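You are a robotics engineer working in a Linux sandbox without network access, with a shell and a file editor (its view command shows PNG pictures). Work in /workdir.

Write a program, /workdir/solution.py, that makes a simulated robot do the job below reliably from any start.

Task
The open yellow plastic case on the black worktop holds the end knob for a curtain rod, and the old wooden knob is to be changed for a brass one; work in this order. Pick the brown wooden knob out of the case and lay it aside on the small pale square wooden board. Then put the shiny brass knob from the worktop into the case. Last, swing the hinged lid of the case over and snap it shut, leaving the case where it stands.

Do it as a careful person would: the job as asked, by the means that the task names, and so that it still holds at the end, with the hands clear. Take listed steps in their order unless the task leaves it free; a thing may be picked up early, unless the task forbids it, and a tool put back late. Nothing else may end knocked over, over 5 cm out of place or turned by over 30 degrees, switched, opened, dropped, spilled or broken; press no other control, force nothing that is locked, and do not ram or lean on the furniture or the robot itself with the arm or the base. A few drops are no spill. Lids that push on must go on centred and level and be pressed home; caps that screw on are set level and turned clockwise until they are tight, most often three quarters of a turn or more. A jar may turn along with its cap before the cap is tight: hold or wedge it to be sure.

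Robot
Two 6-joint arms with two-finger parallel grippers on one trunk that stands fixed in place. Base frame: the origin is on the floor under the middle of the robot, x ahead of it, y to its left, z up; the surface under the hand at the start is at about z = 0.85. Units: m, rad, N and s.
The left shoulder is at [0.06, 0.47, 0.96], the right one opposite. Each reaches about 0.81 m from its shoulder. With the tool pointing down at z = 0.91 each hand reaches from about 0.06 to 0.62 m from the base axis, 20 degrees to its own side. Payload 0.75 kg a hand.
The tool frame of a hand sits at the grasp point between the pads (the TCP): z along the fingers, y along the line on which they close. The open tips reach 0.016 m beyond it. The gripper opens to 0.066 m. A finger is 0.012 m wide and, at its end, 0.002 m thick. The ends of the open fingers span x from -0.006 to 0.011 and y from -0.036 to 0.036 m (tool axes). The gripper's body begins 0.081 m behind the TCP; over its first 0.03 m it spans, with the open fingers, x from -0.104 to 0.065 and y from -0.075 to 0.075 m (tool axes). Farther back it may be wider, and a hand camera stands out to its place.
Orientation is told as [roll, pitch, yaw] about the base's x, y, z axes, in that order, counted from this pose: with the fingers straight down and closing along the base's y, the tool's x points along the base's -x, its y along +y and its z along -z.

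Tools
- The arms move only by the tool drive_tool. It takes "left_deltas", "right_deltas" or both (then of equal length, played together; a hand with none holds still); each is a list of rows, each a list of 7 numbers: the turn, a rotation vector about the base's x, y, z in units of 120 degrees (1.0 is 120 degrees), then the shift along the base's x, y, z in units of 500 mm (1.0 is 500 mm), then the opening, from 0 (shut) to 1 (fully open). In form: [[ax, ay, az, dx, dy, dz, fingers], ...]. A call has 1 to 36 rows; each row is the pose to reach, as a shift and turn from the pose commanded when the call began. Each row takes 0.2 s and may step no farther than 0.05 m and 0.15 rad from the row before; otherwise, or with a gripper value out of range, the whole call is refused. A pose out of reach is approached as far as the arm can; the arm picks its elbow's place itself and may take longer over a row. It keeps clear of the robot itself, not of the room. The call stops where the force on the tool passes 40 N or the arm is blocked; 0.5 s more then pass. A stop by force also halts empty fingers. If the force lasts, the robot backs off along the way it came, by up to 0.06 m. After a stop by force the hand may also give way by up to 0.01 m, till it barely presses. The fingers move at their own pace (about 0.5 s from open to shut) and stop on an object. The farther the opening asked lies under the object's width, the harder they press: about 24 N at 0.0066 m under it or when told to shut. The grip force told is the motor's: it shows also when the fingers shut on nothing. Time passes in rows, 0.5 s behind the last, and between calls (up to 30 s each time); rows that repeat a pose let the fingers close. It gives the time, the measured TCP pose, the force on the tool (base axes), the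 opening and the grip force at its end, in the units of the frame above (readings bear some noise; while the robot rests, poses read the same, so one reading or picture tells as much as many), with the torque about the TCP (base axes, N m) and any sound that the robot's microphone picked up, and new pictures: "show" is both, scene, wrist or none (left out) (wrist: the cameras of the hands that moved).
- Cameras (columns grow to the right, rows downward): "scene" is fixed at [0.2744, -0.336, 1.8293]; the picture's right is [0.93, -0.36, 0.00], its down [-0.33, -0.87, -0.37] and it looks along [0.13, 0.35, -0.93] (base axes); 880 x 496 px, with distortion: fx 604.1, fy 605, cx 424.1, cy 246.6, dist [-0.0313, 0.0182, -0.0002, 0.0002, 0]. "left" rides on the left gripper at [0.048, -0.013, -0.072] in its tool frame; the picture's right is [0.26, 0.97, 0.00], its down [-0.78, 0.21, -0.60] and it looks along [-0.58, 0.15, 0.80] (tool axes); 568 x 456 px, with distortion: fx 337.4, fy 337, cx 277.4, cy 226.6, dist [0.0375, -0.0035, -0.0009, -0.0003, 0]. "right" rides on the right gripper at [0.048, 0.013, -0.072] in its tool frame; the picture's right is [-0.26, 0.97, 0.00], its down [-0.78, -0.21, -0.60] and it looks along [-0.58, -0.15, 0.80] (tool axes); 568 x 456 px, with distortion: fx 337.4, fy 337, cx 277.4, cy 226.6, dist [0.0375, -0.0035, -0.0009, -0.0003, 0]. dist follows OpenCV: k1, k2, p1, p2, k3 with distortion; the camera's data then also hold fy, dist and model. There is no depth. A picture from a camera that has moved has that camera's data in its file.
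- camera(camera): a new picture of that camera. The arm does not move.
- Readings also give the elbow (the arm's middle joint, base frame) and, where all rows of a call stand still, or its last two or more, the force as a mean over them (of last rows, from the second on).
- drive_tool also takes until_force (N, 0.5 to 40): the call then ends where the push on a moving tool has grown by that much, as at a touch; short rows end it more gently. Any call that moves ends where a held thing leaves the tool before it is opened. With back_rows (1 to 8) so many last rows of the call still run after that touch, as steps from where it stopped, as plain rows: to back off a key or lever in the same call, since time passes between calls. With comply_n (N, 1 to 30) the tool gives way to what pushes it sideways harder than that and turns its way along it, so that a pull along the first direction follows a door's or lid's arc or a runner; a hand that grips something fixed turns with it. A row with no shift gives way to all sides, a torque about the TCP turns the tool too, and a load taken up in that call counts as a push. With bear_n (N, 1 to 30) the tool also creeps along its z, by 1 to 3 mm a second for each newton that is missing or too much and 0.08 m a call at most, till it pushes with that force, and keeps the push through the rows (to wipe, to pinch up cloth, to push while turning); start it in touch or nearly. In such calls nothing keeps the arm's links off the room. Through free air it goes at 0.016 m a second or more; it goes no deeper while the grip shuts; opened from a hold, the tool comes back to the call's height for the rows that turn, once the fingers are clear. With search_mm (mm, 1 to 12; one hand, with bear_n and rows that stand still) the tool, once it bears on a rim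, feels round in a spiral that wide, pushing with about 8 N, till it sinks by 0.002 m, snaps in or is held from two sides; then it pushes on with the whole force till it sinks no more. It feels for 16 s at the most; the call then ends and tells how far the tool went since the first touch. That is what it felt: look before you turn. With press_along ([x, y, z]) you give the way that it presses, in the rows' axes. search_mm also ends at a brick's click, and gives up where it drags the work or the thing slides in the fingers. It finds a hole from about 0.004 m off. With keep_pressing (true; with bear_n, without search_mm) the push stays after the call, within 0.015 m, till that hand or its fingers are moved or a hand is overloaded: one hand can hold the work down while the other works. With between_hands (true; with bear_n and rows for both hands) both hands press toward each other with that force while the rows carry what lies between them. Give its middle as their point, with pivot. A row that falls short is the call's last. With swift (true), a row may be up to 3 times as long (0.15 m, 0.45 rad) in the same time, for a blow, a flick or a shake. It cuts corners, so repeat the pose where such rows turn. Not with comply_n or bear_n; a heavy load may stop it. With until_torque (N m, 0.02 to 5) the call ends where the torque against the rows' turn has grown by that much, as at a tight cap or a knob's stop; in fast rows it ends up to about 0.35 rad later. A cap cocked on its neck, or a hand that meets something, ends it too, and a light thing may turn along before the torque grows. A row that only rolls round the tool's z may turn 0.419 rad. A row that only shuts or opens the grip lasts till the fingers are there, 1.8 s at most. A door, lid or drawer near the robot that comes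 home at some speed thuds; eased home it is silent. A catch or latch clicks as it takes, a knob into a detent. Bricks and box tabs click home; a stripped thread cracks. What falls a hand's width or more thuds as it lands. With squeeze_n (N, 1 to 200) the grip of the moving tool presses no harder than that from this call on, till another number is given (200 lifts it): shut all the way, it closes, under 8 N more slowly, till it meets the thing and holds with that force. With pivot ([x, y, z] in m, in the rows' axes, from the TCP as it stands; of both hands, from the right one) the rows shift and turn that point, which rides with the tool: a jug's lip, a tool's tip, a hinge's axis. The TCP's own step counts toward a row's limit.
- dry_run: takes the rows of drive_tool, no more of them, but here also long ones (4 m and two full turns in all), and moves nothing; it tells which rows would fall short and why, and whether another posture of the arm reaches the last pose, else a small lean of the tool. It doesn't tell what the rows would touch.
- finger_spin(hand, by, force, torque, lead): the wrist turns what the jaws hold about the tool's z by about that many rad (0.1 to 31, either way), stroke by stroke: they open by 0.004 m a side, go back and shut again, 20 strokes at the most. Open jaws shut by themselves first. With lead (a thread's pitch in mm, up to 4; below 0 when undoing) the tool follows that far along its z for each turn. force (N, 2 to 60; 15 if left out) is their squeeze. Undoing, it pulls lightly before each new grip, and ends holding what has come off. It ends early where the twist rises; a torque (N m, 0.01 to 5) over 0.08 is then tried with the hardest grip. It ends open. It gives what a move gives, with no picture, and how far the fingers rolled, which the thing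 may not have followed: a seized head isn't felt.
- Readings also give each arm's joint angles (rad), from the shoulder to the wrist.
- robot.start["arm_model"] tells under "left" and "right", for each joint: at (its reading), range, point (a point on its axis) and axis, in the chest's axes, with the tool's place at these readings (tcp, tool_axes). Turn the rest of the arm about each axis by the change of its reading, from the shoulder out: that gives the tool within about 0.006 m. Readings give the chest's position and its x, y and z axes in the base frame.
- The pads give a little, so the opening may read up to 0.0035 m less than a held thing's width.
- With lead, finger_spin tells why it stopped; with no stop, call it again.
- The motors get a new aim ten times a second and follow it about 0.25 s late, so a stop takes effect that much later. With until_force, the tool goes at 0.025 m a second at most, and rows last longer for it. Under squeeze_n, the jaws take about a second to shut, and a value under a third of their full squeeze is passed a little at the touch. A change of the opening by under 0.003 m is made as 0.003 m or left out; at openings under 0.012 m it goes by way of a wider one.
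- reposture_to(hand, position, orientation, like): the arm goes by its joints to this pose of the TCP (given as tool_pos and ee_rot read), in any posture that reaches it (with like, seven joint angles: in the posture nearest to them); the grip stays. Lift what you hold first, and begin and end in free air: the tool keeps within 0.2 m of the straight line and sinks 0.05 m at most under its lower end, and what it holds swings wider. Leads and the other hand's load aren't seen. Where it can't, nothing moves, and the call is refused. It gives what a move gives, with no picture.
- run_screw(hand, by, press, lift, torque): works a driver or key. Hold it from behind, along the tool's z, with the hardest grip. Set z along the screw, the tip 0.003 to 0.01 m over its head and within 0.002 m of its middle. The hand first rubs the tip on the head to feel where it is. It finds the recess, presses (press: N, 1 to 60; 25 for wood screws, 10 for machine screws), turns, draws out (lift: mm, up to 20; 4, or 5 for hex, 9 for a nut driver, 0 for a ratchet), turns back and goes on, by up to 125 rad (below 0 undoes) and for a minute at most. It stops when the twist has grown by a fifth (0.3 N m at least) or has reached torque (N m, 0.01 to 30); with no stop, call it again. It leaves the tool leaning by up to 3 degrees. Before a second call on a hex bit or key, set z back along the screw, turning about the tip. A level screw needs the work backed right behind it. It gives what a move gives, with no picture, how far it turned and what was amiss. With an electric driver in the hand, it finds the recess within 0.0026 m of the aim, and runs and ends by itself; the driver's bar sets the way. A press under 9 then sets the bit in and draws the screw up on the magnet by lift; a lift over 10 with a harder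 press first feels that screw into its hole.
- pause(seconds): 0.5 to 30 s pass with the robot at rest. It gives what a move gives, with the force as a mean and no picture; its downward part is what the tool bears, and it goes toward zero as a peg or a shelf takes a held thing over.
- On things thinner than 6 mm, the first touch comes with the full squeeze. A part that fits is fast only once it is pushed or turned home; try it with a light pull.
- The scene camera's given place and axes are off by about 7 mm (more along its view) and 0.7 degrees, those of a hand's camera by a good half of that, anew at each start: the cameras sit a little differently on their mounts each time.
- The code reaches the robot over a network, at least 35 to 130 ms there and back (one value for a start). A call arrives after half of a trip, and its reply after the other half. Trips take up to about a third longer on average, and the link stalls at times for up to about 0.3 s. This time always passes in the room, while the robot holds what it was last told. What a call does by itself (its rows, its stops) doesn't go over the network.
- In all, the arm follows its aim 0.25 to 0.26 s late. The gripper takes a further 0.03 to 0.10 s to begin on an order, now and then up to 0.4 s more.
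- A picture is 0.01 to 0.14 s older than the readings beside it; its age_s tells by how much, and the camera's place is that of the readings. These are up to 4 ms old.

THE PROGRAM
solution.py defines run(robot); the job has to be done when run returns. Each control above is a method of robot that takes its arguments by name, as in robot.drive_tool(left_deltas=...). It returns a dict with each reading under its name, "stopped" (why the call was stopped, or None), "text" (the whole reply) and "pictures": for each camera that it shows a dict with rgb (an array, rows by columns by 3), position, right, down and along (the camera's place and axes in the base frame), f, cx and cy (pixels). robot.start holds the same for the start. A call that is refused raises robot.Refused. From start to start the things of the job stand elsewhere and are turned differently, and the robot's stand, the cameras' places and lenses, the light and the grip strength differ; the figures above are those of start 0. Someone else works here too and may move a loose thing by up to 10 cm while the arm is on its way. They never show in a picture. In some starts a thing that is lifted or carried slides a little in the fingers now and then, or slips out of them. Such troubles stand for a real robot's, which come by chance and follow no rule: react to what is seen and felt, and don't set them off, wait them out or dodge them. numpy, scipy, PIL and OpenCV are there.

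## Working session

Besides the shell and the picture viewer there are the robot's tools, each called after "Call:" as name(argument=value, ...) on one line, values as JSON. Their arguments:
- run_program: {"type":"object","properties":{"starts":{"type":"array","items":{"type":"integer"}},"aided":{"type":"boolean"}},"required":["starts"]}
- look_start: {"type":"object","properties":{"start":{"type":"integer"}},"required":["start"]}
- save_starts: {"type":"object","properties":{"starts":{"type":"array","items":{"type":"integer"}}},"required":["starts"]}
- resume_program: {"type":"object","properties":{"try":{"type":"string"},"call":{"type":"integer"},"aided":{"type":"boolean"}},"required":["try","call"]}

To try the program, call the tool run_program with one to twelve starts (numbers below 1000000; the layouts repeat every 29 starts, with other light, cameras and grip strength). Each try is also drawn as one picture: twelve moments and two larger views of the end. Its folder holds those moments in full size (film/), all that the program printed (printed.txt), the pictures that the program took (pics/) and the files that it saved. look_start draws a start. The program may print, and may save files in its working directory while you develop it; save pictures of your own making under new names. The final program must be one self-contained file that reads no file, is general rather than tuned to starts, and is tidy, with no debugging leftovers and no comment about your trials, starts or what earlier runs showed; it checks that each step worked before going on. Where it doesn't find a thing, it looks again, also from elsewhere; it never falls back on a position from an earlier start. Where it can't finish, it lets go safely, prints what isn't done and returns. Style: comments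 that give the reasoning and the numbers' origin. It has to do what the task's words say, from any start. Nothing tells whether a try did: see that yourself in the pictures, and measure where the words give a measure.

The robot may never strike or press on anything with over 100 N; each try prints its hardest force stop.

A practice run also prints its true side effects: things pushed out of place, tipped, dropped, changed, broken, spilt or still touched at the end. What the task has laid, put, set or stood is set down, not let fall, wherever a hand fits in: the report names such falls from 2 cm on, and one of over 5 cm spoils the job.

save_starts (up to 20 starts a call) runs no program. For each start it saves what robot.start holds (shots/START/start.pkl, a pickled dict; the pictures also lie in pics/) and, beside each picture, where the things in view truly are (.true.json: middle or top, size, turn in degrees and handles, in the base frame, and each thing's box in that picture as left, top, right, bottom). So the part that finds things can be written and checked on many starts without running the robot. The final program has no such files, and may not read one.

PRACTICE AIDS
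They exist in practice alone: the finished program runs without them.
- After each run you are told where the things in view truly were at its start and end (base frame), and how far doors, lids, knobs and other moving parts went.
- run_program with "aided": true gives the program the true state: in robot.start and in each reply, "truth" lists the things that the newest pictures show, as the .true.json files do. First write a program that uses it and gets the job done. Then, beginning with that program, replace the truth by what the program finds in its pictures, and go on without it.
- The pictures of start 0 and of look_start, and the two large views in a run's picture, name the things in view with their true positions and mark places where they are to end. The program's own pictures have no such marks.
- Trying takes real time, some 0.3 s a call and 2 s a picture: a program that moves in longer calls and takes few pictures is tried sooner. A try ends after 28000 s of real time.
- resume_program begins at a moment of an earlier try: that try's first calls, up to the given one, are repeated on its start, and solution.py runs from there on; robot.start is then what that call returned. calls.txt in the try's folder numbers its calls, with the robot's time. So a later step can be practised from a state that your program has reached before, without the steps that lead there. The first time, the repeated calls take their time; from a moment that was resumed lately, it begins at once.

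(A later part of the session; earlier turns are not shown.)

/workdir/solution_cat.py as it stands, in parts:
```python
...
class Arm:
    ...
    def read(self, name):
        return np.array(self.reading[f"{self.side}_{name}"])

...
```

```bash
cd /workdir; cat dev/fit0.py dev/fing.py dev/vis0.py; cat truth.py; cat dev/mpic.py
```

```text
import sys; sys.path+=['/workdir','/workdir/dev']
import pickle,numpy as np,cv2
from scipy.spatial.transform import Rotation as Rot
from scipy.optimize import least_squares
from vis0 import *
np.set_printoptions(precision=4,suppress=True,linewidth=200)
def rays(c,uv):
    K=np.array([[c['f'],0,c['cx']],[0,c['fy'],c['cy']],[0,0,1]])
    n=cv2.undistortPoints(np.asarray(uv,float).reshape(-1,1,2),K,np.array(c['dist'],float)).reshape(-1,2)
    d=np.c_[n,np.ones(len(n))]; return d/np.linalg.norm(d,axis=1)[:,None]
def axes(c):
    u,s,v=np.linalg.svd(np.c_[c['right'],c['down'],c['along']]); return u@v
def ring(a,b,r,z,n=6):
    t=np.linspace(0,np.pi/2,n); o=[]
    for k,(sx,sy) in enumerate([(1,1),(-1,1),(-1,-1),(1,-1)]):
        o.append(np.c_[sx*(a-r+r*np.cos(t)),sy*(b-r+r*np.sin(t)),np.full(n,z)])
    return np.vstack(o)
def gap(V,eye,D):
    """signed angle from rays D to the outline of the convex body V"""
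    w=np.clip(eye,V.min(0),V.max(0))-eye; w/=np.linalg.norm(w)
    a=np.cross(w,[.6,.7,.38]); a/=np.linalg.norm(a); b=np.cross(w,a)
    Q=V-eye; z=Q@w
    i=cv2.convexHull(np.c_[Q@a/z,Q@b/z].astype(np.float32),returnPoints=False)[:,0]
    H=Q[i]; N=np.cross(H,np.roll(H,-1,0)); L=np.linalg.norm(N,axis=1); N=N[L>1e-12]/L[L>1e-12,None]
    N*=-np.sign(N@H.mean(0))[:,None]
    return (D@N.T).max(1)
def box(x,y,z): return np.array([[a,b,c] for a in x for b in y for c in z])
def parts(s):
    a,b,r=s[0:3]
    base=np.vstack([ring(a,b,r,s[3]),ring(a-s[4],b-s[4],r-s[4],s[5]),ring(a-s[6],b-s[6],r-s[6]*.8,0)])
    l1=np.vstack([ring(a+s[7],b+s[7],r+s[7],.0435+s[14]),ring(a+s[8],b+s[8],r+s[8],.0435+s[9])])
    l2=np.vstack([ring(a-s[10],b-s[10],r-s[10]*.6,.0435+s[9]),ring(a-s[10],b-s[10],r-s[10]*.6,.0435+s[11]),ring(a-s[12],b-s[12],r-s[12]*.6,.0435+s[13])])
    tab=box([-s[15],s[15]],[-b-s[16],-b],[s[17],s[18]])
    cat=box([-s[19],s[19]],[-b-s[20],-b+.004],[s[21],s[22]])
    return [base,cat],[l1,l2,tab]
PIV=np.array([0,.071,.044])
def resid(s,eye,D,ang=105):
    B,L=parts(s); R=Rot.from_euler('x',-ang,degrees=True).as_matrix()
    e2=(eye-PIV)@R+PIV; D2=D@R
    return np.min([gap(V,eye,D) for V in B]+[gap(V,e2,D2) for V in L],0)
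def edges(c,hand):
    im=cv2.GaussianBlur(c['rgb'].astype(np.float32),(0,0),.8)+4
    u=np.log(im[...,0]/im[...,1]); v=np.log(im[...,1]/im[...,2])
    m=((v>.5)&(u<.3)&(u>-.05)&(im[...,1]>30)).astype(np.uint8)
    m=cv2.morphologyEx(m,cv2.MORPH_OPEN,np.ones((3,3)))
    cs,_=cv2.findContours(m,cv2.RETR_EXTERNAL,cv2.CHAIN_APPROX_NONE)
    Y=im[...,1]-im[...,2]; out=[]
    for k in cs:
        if cv2.contourArea(k)<1500: continue
        p=k[:,0].astype(float); t=np.roll(p,-3,0)-np.roll(p,3,0); t/=np.linalg.norm(t,axis=1)[:,None]+1e-9; n=np.c_[-t[:,1],t[:,0]]
        s=np.arange(-4,4.01,.25); q=p[:,None]+s[None,:,None]*n[:,None]
        pr=cv2.remap(Y,q[...,0].astype(np.float32),q[...,1].astype(np.float32),cv2.INTER_CUBIC)
        g=-(pr[:,4:]-pr[:,:-4]); j=g.argmax(1); p2=p+s[j+2][:,None]*n
        h,w=m.shape; ok=(p[:,0]>5)&(p[:,1]>5)&(p[:,0]<w-6)&(p[:,1]<h-6)&(g.max(1)>3)
        if hand is not None: ok&=~hand[p[:,1].astype(int),p[:,0].astype(int)]
        out.append(p2[ok][::3])
    return np.vstack(out) if out else np.zeros((0,2))
def fmask(h):
    m=np.zeros((456,568),np.uint8)
    P={'left':[[(0,143),(171,128),(171,160),(20,456),(0,456)],[(388,182),(568,275),(568,456),(415,456),(374,210)]],
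       'right':[[(397,120),(568,125),(568,456),(560,456),(397,155)],[(165,180),(179,207),(131,456),(0,456),(0,275)]]}[h]
    for p in P: cv2.fillPoly(m,[np.array(p)],1)
    return cv2.dilate(m,np.ones((15,15)))>0
if __name__=='__main__':
    log=pickle.load(open('runs/003_start0/log.pkl','rb'))
    C=np.array([.5,-.05,.85]); V=[]
    for i,(tag,o,_) in enumerate(log[:25]):
        for h,c in o.get('pictures',{}).items():
            if h=='scene' and i!=1: continue
            e=edges(c,None if h=='scene' else fmask(h))
            if len(e)>70 and i not in(12,14,15,16,17,18) and not(i==1 and h!='scene'): V.append((i,h,c,e,rays(c,e)))
    s0=np.array([.105,.069,.022,.043,.006,.005,.01,0,-.001,.02,.006,.024,.016,.034,0,.03,.007,.045,.053,.03,.004,.02,.04])
    def rv(s,x,v):
        c=v[2]; R=Rot.from_rotvec(x[3:]).as_matrix()@axes(c)
        return resid(s,c['position']+x[:3]-C,v[4]@R.T)*c['f']
    X=np.zeros((len(V),6))
    def rob(r,k): return r/np.sqrt(np.sqrt(1+(r/k)**2)*np.sqrt(1+(r/k)**2))*1 if 0 else np.sign(r)*k*np.sqrt(np.log1p((r/k)**2))
    for j,v in enumerate(V):
        for k in(10,3): X[j]=least_squares(lambda x:np.r_[rob(rv(s0,x,v),k),x[:3]/.004,x[3:]/.04],X[j],x_scale=.01).x
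    from scipy.sparse import lil_matrix
    n=len(s0)
    for k in(3,1):
        def f(z):
            s=z[:n]; o=[]
            for j,v in enumerate(V):
                x=z[n+6*j:n+6*j+6]; o+=[rob(rv(s,x,v),k),x[:3]/.01,x[3:]/.1]
            w=np.full(n,.003); w[0]=.00002
            return np.r_[np.concatenate(o),(s-s0)/w]
        z=np.r_[s0 if k==3 else s,X.ravel()]; S=lil_matrix((len(f(z)),len(z)),dtype=int); S[:,:n]=1; a=0
        for j,v in enumerate(V): S[a:a+len(v[3])+6,n+6*j:n+6*j+6]=1; a+=len(v[3])+6
        z=least_squares(f,z,jac_sparsity=S,x_scale=.01,max_nfev=60,tr_options=dict(maxiter=2000,atol=1e-10,btol=1e-10)).x; s=z[:n]; X=z[n:].reshape(-1,6)
    print(list(s.round(4).tolist()))
    ims=[]
    for x,v in zip(X,V):
        r=rv(s,x,v); o=log[v[0]][1]; h=v[1]; c=v[2]; extra=''
        if h!='scene':
            R=Rot.from_rotvec(x[3:]).as_matrix(); tp=np.array(log[v[0]-(h+'_tool_pos' not in o)][1][h+'_tool_pos'])
            extra='tcp err %s'%((R@(tp-c['position'])+c['position']+x[:3]-tp)*1000).round(1)
        print(v[0],h,len(r),'med %.2f in %.2f'%(np.median(abs(r)),np.mean(abs(r)<1.5)),(x[:3]*1000).round(1),np.degrees(x[3:]).round(1),extra)
        if h!='scene':
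            im=c['rgb'][...,::-1].copy()
            for p,q in zip(v[3],r): cv2.circle(im,tuple(p.round().astype(int)),1,(0,255,0) if abs(q)<1 else (0,0,255) if q>0 else (255,0,0),-1)
            ims.append(im)
    ims=[ims[i] for i in(0,2,4,6,-4,-3,-2,-1,3)]
    cv2.imwrite('/tmp/z.jpg',np.vstack([np.hstack(ims[i:i+3]) for i in range(0,len(ims),3)]))
import sys; sys.path+=['/workdir','/workdir/dev']
import pickle,numpy as np,cv2
from fit0 import *; from base import rpy
MOUNT={}
def nominal(o,h):
    c=dict(o['pictures'][h]); R=rpy(o[h+'_ee_rot']); p=np.array(o[h+'_tool_pos'])
    return R.T@(c['position']-p),R.T@axes(c)
S=[pickle.load(open(f'shots/{s}/start.pkl','rb')) for s in range(40)]
for h in('left','right'):
    N=[nominal(o,h) for o in S]; P=np.array([n[0] for n in N]); Rm=Rot.from_matrix([n[1] for n in N])
    print(h,P.mean(0),P.std(0),Rm.mean().as_matrix().T.round(4).tolist(),np.degrees((Rm*Rm.mean().inv()).magnitude()).max())
    MOUNT[h]=(P.mean(0),Rm.mean().as_matrix())
def cam(h,c,x):
    R=Rot.from_rotvec(x[3:]).as_matrix()@MOUNT[h][1]
    return dict(c,position=MOUNT[h][0]+x[:3],right=R[:,0],down=R[:,1],along=R[:,2])
def segs(V,w):
    o=[]
    for s in(1,-1):
        Q=(V+[0,w/2,0])*[1,s,1]
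        o+=[(Q[0],Q[1],s),(Q[1],Q[2],s),(Q[2],Q[3],s)]
    return o
def samples(c,V,w):
    P=[];N=[];I=[]
    for k,(a,b,s) in enumerate(segs(V,w)):
        t=np.linspace(.15,.85,8) if k%3==1 else np.linspace(0.02,.98,20); Q=a+t[:,None]*(b-a)
        p=proj(c,Q); d=proj(c,Q+(b-a)*1e-3)-p; d/=np.linalg.norm(d,axis=1)[:,None]
        P.append(p); N.append(np.c_[-d[:,1],d[:,0]]*s); I+=[k]*len(t)
    return np.vstack(P),np.vstack(N),np.array(I)
def samp(L,q): return cv2.remap(L,q[...,0].astype(np.float32),q[...,1].astype(np.float32),cv2.INTER_LINEAR,borderMode=cv2.BORDER_REPLICATE)
def lum(c): return np.log(cv2.GaussianBlur(c['rgb'].astype(np.float32).mean(2),(0,0),1.)+8)
def search(h,views,V):
    x=np.zeros(6)
    for span,step,reach in((.014,.001,2.5),(.0012,.0003,1.5)):
        g=np.arange(-span,span+1e-9,step); G=np.stack(np.meshgrid(g,g,g),-1).reshape(-1,3); sc=0
        for c,w in views:
            p,n,_=samples(cam(h,c,x),V,w); Jm=np.stack([(samples(cam(h,c,x+np.eye(6)[i]*1e-3),V,w)[0]-samples(cam(h,c,x-np.eye(6)[i]*1e-3),V,w)[0])/2e-3 for i in range(3)])
            q=p+np.einsum('gi,ipk->gpk',G,Jm); L=lum(c)
            sc=sc+np.clip(samp(L,q+reach*n)-samp(L,q-reach*n),-.1,.3).mean(1)
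        x[:3]+=G[sc.argmax()]
    return x,sc.max()/len(views)
if __name__=='__main__':
    D=[(s,h,[(S[s]['pictures'][h],.0659)]) for s in range(40) for h in('left','right')]
    for s in(1,4,33):
        for tag,o,_ in pickle.load(open(f'runs/004_start{s}/log.pkl','rb')):
            if tag[0]=='F': D[2*s+1][2].append((o['pictures']['right'],o['right_width']))
    V=np.array([[.018,.011,-.02],[.0055,0,.016],[-.0035,0,.016],[-.012,0,-.03]])
    # first shape from hand-picked points of start 0
    pk=[('left',-1,[(60,138.5),(171,130),(171,160),(100,300)]),('left',1,[(480,229),(388,183),(375,210),(395,335)]),('right',1,[(500,124),(397,121),(397,155),(478,305)]),('right',-1,[(80,227),(165,181),(179,207),(155,335)])]
    def f0(z):
        V=z[:12].reshape(4,3); o=[]
        for h,s,pts in pk:
            c=cam(h,S[0]['pictures'][h],np.r_[z[12:15] if h=='left' else z[15:18],0,0,0]); p=proj(c,(V+[0,.033,0])*[1,s,1]); pts=np.array(pts,float)
            o+=list((p[1:3]-pts[1:3]).ravel())
            for i,j in((0,1),(3,2)):
                d=p[i]-p[j]; d/=np.linalg.norm(d); e=pts[i]-p[j]; o.append(d[0]*e[1]-d[1]*e[0])
        return np.r_[o,z[12:]/.004,(V[:,2]-[-.02,.016,.016,-.03])/.0002,V[1:3,1]/.001]
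    z=least_squares(f0,np.r_[V.ravel(),np.zeros(6)],x_scale=.01); V=z.x[:12].reshape(4,3); print(V,z.x[12:],abs(z.fun).max())
    for it in range(2):
        X=[];OB=[]
        for s,h,views in D:
            x,sc=search(h,views,V); X.append(x); ob=[]
            for c,w in views:
                p,n,I=samples(cam(h,c,x),V,w); t=np.arange(-4,4.01,.25); pr=samp(cv2.GaussianBlur(c['rgb'].astype(np.float32).mean(2),(0,0),.8),p[:,None]+t[None,:,None]*n[:,None]); g=pr[:,6:]-pr[:,:-6]
                ok=(g.max(1)>6)&(p[:,0]>5)&(p[:,0]<562)&(p[:,1]<450); ob.append((c,w,rays(c,p+t[g.argmax(1)+3][:,None]*n)[ok],I[ok]))
            OB.append(ob)
        def rv(V,x,h,ob):
            o=[]
            for c,w,d,I in ob:
                k=cam(h,c,x); N=np.array([np.cross(a-k['position'],b-k['position']) for a,b,_ in segs(V,w)]); N/=np.linalg.norm(N,axis=1)[:,None]
                r=((d@np.c_[k['right'],k['down'],k['along']].T)*N[I]).sum(1)*337
                o.append(np.sign(r)*np.sqrt(np.log1p((r/.5)**2)))
            return np.r_[np.concatenate(o),x[:3]/.004,x[3:]/.007]
        X=np.array(X)
        for gn in range(25):   # Gauss-Newton with dense normal equations
            n=12+6*len(D); H=np.zeros((n,n)); b=np.zeros(n); cost=0
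            for j,((s,h,_),ob) in enumerate(zip(D,OB)):
                z=np.r_[V.ravel(),X[j]]; F=lambda z:rv(z[:12].reshape(4,3),z[12:],h,ob); r=F(z); Jm=np.stack([(F(z+1e-7*e)-r)/1e-7 for e in np.eye(18)],1); ix=np.r_[:12,12+6*j:18+6*j]
                H[np.ix_(ix,ix)]+=Jm.T@Jm; b[ix]+=Jm.T@r; cost+=r@r
            for i,v,sg in((2,-.02,1e-5),(11,-.03,1e-5),(5,.016,.001),(8,.016,.001)): H[i,i]+=sg**-2; b[i]+=(V.ravel()[i]-v)/sg**2
            d=-np.linalg.solve(H,b)*.7; V=V+d[:12].reshape(4,3); X+=d[12:].reshape(-1,6)
        print(V.round(5).tolist(),cost,'mean',X.mean(0),'sd',X.std(0),'max',abs(X).max(0))
    pickle.dump((V,X,MOUNT),open('dev/fing.pkl','wb'))
    ims=[]
    for j in np.argsort(-np.linalg.norm(X[:,:3],axis=1))[:6]:
        s,h,views=D[j]; c,w=views[0]; im=(255*(c['rgb'][...,::-1]/255.)**.6).astype(np.uint8).copy()
        for p in samples(cam(h,c,X[j]),V,w)[0]: cv2.circle(im,tuple(p.round().astype(int)),1,(0,255,0),-1)
        print(s,h,X[j]); ims.append(im)
    cv2.imwrite('/tmp/z.jpg',np.vstack([np.hstack(ims[:3]),np.hstack(ims[3:])]))
import numpy as np,cv2
def proj(c,P):
    d=np.atleast_2d(P)-c['position']; z=d@c['along']; x=d@c['right']/z; y=d@c['down']/z
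    k1,k2,p1,p2,k3=c['dist']; r=x*x+y*y; s=1+k1*r+k2*r*r+k3*r**3
    return np.c_[c['cx']+c['f']*(x*s+2*p1*x*y+p2*(r+2*x*x)),c['cy']+c['fy']*(y*s+p1*(r+2*y*y)+2*p2*x*y)]
import json,pickle,numpy as np
def truth(s):
    th={}
    for c in ['scene','left','right']:
        for t in json.load(open(f'/workdir/shots/{s}/pics/000_{c}.true.json'))['things']:
            th[(t['name'],tuple(t['centre']))]=t
    o={}
    for (n,c),t in th.items():
        if n=='cabinet knob': o['wood' if c[2]>0.866 else 'brass']=np.array(c)
        if n=='lunch box': o['case']=np.array(c); o['yaw']=t['yaw']
        if n=='ash test square': o['board']=np.array(c); o['byaw']=t['yaw']
    return o
if __name__=='__main__':
    L=np.array([.06,.47]);R=np.array([.06,-.47])
    for s in range(40):
        o=truth(s); c=o['case'][:2]; b=o['brass'][:2]
        d=pickle.load(open(f'shots/{s}/start.pkl','rb'))
        print(s,c,o['yaw'],'brass',b,'rel end/pivot',np.round([b[0]-c[0]+.105,b[1]-c[1]-.071],3),'R-case %.3f L-case %.3f L-brass %.3f R-brass %.3f R-board %.3f'%tuple(np.linalg.norm(x) for x in(c-R,c-L,b-L,b-R,o['board'][:2]-R)),d['pictures']['scene']['position'].round(2),d['pictures']['scene']['f'],d['pictures']['left']['f'])
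import pickle,sys,numpy as np,cv2
L=pickle.load(open(sys.argv[1]+'/log.pkl','rb')); ims=[]
ids=[int(a) for a in sys.argv[2:]] or [i for i,l in enumerate(L) if l[0]=='camera']
for i in ids:
    for cam,c in L[i][2]['pictures'].items():
        im=(255*(c['rgb'][...,::-1]/255.)**.8).astype(np.uint8)
        if cam=='scene': t=np.zeros((456,568,3),np.uint8); t[:320]=cv2.resize(im,(568,320),interpolation=cv2.INTER_AREA); im=t
        im=im.copy(); cv2.putText(im,f'{i} {cam}',(5,20),0,.7,(0,255,255),2); ims.append(im)
n=3 if len(ims)<=9 else 4 if len(ims)<=16 else 5 if len(ims)<=25 else 6
while len(ims)%n: ims.append(ims[0]*0)
M=np.vstack([np.hstack(ims[i:i+n]) for i in range(0,len(ims),n)]); s=min(1,1704/M.shape[1])
cv2.imwrite('/tmp/m.jpg',cv2.resize(M,None,fx=s,fy=s,interpolation=cv2.INTER_AREA))
```

```bash
cd /workdir; cat dev/knobfit.py | head -80; cat runs/009_start8/log.txt; ls runs/009_start8 runs/009_start8/pics | head -60; python3 - <<'E'
import json
print(open('/workdir/shots/0/pics/000_scene.true.json').read()[:3000])
E
```

```text
import sys; sys.path+=['/workdir','/workdir/dev']
from fit0 import *
log=pickle.load(open('runs/003_start0/log.pkl','rb'))
for h in('left','right'):
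    o=[]
    for tag,r,_ in log:
        if h in r.get('pictures',{}):
            im=cv2.GaussianBlur(r['pictures'][h]['rgb'].astype(np.float32),(0,0),1.5)+4; u=np.log(im[...,0]/im[...,1]); v=np.log(im[...,1]/im[...,2]); m=(abs(u)<.2)&(abs(v)<.25)&(im[...,1]>40)
            o.append('%.2f/%.2f'%(np.median(u[m]),np.median(v[m])))
    print(h,*o)
def lathe(prof):
    t=np.arange(20)*np.pi/10
    return np.vstack([np.c_[r*np.cos(t),r*np.sin(t),np.full(20,z)] for r,z in prof])
def kparts(s): return [lathe([(s[0],0),(s[0],s[1]),(s[2],s[3])]),lathe([(s[2],s[3]),(s[2],s[4])]),lathe([(s[2],s[4]),(s[5],s[6]),(s[7],s[8]),(1e-4,s[9])])]
def kedges(c,wood,uv):
    im=cv2.GaussianBlur(c['rgb'].astype(np.float32),(0,0),1.)+4; u=np.log(im[...,0]/im[...,1]); v=np.log(im[...,1]/im[...,2])
    m=((u>.33*(u+v))&(u+v>.3)) if wood else (u+v>.4)&(u>.03)
    cs,_=cv2.findContours(cv2.morphologyEx(m.astype(np.uint8),cv2.MORPH_OPEN,np.ones((3,3))),cv2.RETR_EXTERNAL,cv2.CHAIN_APPROX_NONE)
    k=max([k for k in cs if len(k)>60],key=lambda k:cv2.pointPolygonTest(k,tuple(uv),True))
    p=k[:,0].astype(float); t=np.roll(p,-3,0)-np.roll(p,3,0); t/=np.linalg.norm(t,axis=1)[:,None]+1e-9; n=np.c_[-t[:,1],t[:,0]]
    s=np.arange(-3,3.01,.25); q=p[:,None]+s[None,:,None]*n[:,None]
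    pr=cv2.remap(im,q[...,0].astype(np.float32),q[...,1].astype(np.float32),cv2.INTER_CUBIC)
    g=np.linalg.norm(pr[:,4:]-pr[:,:-4],axis=2); return (p+s[g.argmax(1)+2][:,None]*n)[::2]
V=[]
for i,h in[(3,'right'),(4,'right'),(5,'right'),(6,'right'),(7,'right'),(13,'left'),(14,'left'),(15,'left'),(16,'left'),(17,'left'),(18,'left'),(20,'left')]:
    o=log[i][1]; c=o['pictures'][h]; P=[t for t in o['truth'] if t['name']=='cabinet knob' and (t['centre'][2]>.866)==(h=='right')][0]['centre']
    e=kedges(c,h=='right',proj(c,P)[0]); V.append((c,np.array(P)-[0,0,.014],e,rays(c,e)))
s0=np.array([.012,.002,.006,.006,.014,.0148,.018,.014,.025,.028]); n=len(s0)
def rv(s,x,v):
    c=v[0]; R=Rot.from_rotvec(x[3:]).as_matrix()@axes(c)
    return np.min([gap(W,c['position']+x[:3]-v[1],v[3]@R.T) for W in kparts(s)],0)*337
rob=lambda r,k:np.sign(r)*k*np.sqrt(np.log1p((r/k)**2))
X=np.array([least_squares(lambda x:np.r_[rob(rv(s0,x,v),3),x[:3]/.005,x[3:]/.03],np.zeros(6),x_scale=.01).x for v in V])
w=np.full(n,.002); w[5]=w[9]=2e-5
z=least_squares(lambda z:np.r_[np.concatenate([np.r_[rob(rv(z[:n],x,v),.7),x[:3]/.008,x[3:]/.04] for x,v in zip(z[n:].reshape(-1,6),V)]),(z[:n]-s0)/w],np.r_[s0,X.ravel()],x_scale=.01,max_nfev=25).x
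print(z[:n])
for x,v in zip(z[n:].reshape(-1,6),V):
    r=rv(z[:n],x,v); print(len(r),'%.2f %.2f'%(np.median(abs(r)),np.mean(abs(r)<1)),(x[:3]*1e3).round(1),np.degrees(x[3:]).round(1))
5 7s plan wooden knob [ 0.55   0.05  -1.571  0.   ] right 5.3397 [36.69 40.  ] 0.044 pale board
7 13s pick wooden knob True [-14.859  -1.59   96.592] [ 0.55   0.05  -1.571  0.   ] [0. 0. 0.] [0. 0. 0.]
9 15s pick wooden knob True [ 0.248  1.794 54.584] [ 0.55   0.05  -1.571  0.   ] [0. 0. 0.] [0. 0. 0.]
11 17s pick wooden knob True [-2.871  1.079 20.196] [ 0.55   0.05  -1.571  0.   ] [0. 0. 0.] [0. 0. 0.]
13 18s pick wooden knob True [-2.414  1.234 -0.083] [ 0.55   0.05  -1.571  0.   ] [0. 0. 0.] [0. 0. 0.]
14 20s width 0.0277
18 29s put [85.011 40.   ] 0.066 [ 0. -0.  0.] 0.5046
23 34s down 0.003 0.0081
28 42s plan brass knob [0.509 0.355 1.169 0.   ] left 0.3639 [-64.36  32.  ] 0.066 yellow case
30 49s pick brass knob True [ -7.214   1.622 103.699] [0.509 0.355 1.169 0.   ] [0. 0. 0.] [0. 0. 0.]
32 51s pick brass knob True [-0.614  2.388 55.15 ] [0.509 0.355 1.169 0.   ] [0. 0. 0.] [0. 0. 0.]
34 52s pick brass knob True [-0.355  0.11  20.043] [0.509 0.355 1.169 0.   ] [0. 0. 0.] [0. 0. 0.]
36 54s pick brass knob True [-0.753 -0.84  -0.771] [0.509 0.355 1.169 0.   ] [0. 0. 0.] [0. 0. 0.]
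37 56s width 0.0277
42 68s put [ 9.41 32.  ] 0.044 [-0.  0.  0.] 2.472
47 72s down 0.003 0.0069
53 82s lid [0.55 0.05 0.  ] 105.0
54 87s swing left 0.4071 [ 0.096 -0.58  -0.809]
61 99s lid [0.55 0.05 0.  ] 2.6
62 104s press left 1.296 [ 0.537 -0.354 -0.766]
65 107s pressing 0.005 [ 0.928 -0.975  6.972] [ 11.7 -11.8  13. ] None
66 109s pressing 0.015 [ 1.328 -1.775  6.472] [ 11.2 -12.1  14.2] None
67 111s pressing 0.025 [ 1.628 -2.075  6.372] [-13.7  14.5   9.9] None
68 114s   !! None click
68 114s pressing 0.035 [ 2.728 -4.575  2.972] [ 0.7 -1.3 16.8] click
70 116s lid [0.553 0.047 0.   ] -0.0
72 122s cpu 12.0433
runs/009_start8:
calls.txt
film
film.png
log.pkl
log.txt
pics
printed.txt
solution.py

runs/009_start8/pics:
000_left.json
000_left.png
000_right.json
000_right.png
000_scene.json
000_scene.png
004_scene.json
004_scene.png
005_scene.json
005_scene.png
006_scene.json
006_scene.png
009_right.json
009_right.png
011_right.json
011_right.png
013_right.json
013_right.png
015_right.json
015_right.png
023_right.json
023_right.png
025_right.json
025_right.png
031_right.json
031_right.png
034_scene.json
034_scene.png
037_left.json
037_left.png
039_left.json
039_left.png
041_left.json
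041_left.png
043_left.json
043_left.png
052_left.json
052_left.png
055_left.json
055_left.png
061_left.json
061_left.png
065_scene.json
065_scene.png
067_left.json
067_left.png
076_scene.json
076_scene.png
079_left.json
{"time_s": 0.0, "things": [{"name": "cabinet knob", "centre": [0.5, -0.05, 0.868], "size": [0.03, 0.029, 0.028], "yaw": -90.0, "tilt": 0, "foot_top_z": [0.854, 0.882], "box": [476, 255, 494, 270]}, {"name": "ash test square", "centre": [0.42, -0.259, 0.856], "size": [0.13, 0.13, 0.012], "yaw": 134.0, "tilt": 0, "foot_top_z": [0.85, 0.862], "box": [434, 346, 542, 458]}, {"name": "cabinet knob", "centre": [0.42, 0.196, 0.864], "size": [0.03, 0.029, 0.028], "yaw": -32.0, "tilt": 0, "foot_top_z": [0.85, 0.878], "box": [384, 152, 400, 170]}, {"name": "lunch box", "centre": [0.5, -0.05, 0.871], "size": [0.21, 0.138, 0.043], "yaw": 0.0, "tilt": 0, "foot_top_z": [0.85, 0.893], "box": [417, 208, 556, 318]}, {"name": "lunch box lid", "centre": [0.5, 0.062, 0.96], "handles": [[0.5, 0.064, 1.031]], "moves": "turns", "axis": [-1.0, 0.0, 0.0], "pivot": [0.5, 0.021, 0.894], "now": 105.0, "shut_open": [0.0, 105.0], "box": [401, 141, 531, 238]}, {"name": "timber moisture meter switch", "centre": [0.546, 0.195, 0.885], "handles": [[0.546, 0.195, 0.884]], "moves": "turns", "axis": [0.0, 1.0, 0.0], "pivot": [0.55, 0.195, 0.876], "now": -0.0, "shut_open": [0.0, 50.0], "box": [453, 131, 464, 141]}, {"name": "rail with started screws first screw", "centre": [0.505, -0.43, 0.905], "moves": "slides", "axis": [0.0, 0.0, -1.0], "now": 0.0, "shut_open": [0.0, 0.022], "box": [588, 485, 598, 493]}, {"name": "driver pack release button", "centre": [0.529, 0.298, 0.887], "handles": [[0.529, 0.292, 0.887]], "moves": "slides", "axis": [0.0, 1.0, 0.0], "now": -0.0, "shut_open": [0.0, 0.004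], "box": [424, 87, 432, 100]}, {"name": "timber moisture meter", "centre": [0.576, 0.195, 0.863], "size": [0.122, 0.05, 0.026], "yaw": 0.0, "tilt": 0, "foot_top_z": [0.85, 0.876], "handles": [[0.54, 0.195, 0.863]], "box": [437, 117, 503, 159]}]}
```

```bash
cd /workdir; python3 dev/mpic.py runs/009_start8; cp /tmp/m.jpg /tmp/m8.jpg; python3 dev/mpic.py runs/009_start28; cp /tmp/m.jpg /tmp/m28.jpg; cat mont.py
```

```text
import pickle,sys,numpy as np,cv2
cam=sys.argv[1]; ids=[int(a) for a in sys.argv[3:]]
ims=[]
for s in ids:
    d=pickle.load(open(f'shots/{s}/start.pkl','rb'))
    im=d['pictures'][cam]['rgb'][:,:,::-1].copy()
    cv2.putText(im,str(s),(5,20),0,0.7,(0,255,255),2)
    ims.append(im)
n=2 if cam=='scene' else 3
while len(ims)%n: ims.append(ims[0]*0)
cv2.imwrite(sys.argv[2],np.vstack([np.hstack(ims[i:i+n]) for i in range(0,len(ims),n)]))
```

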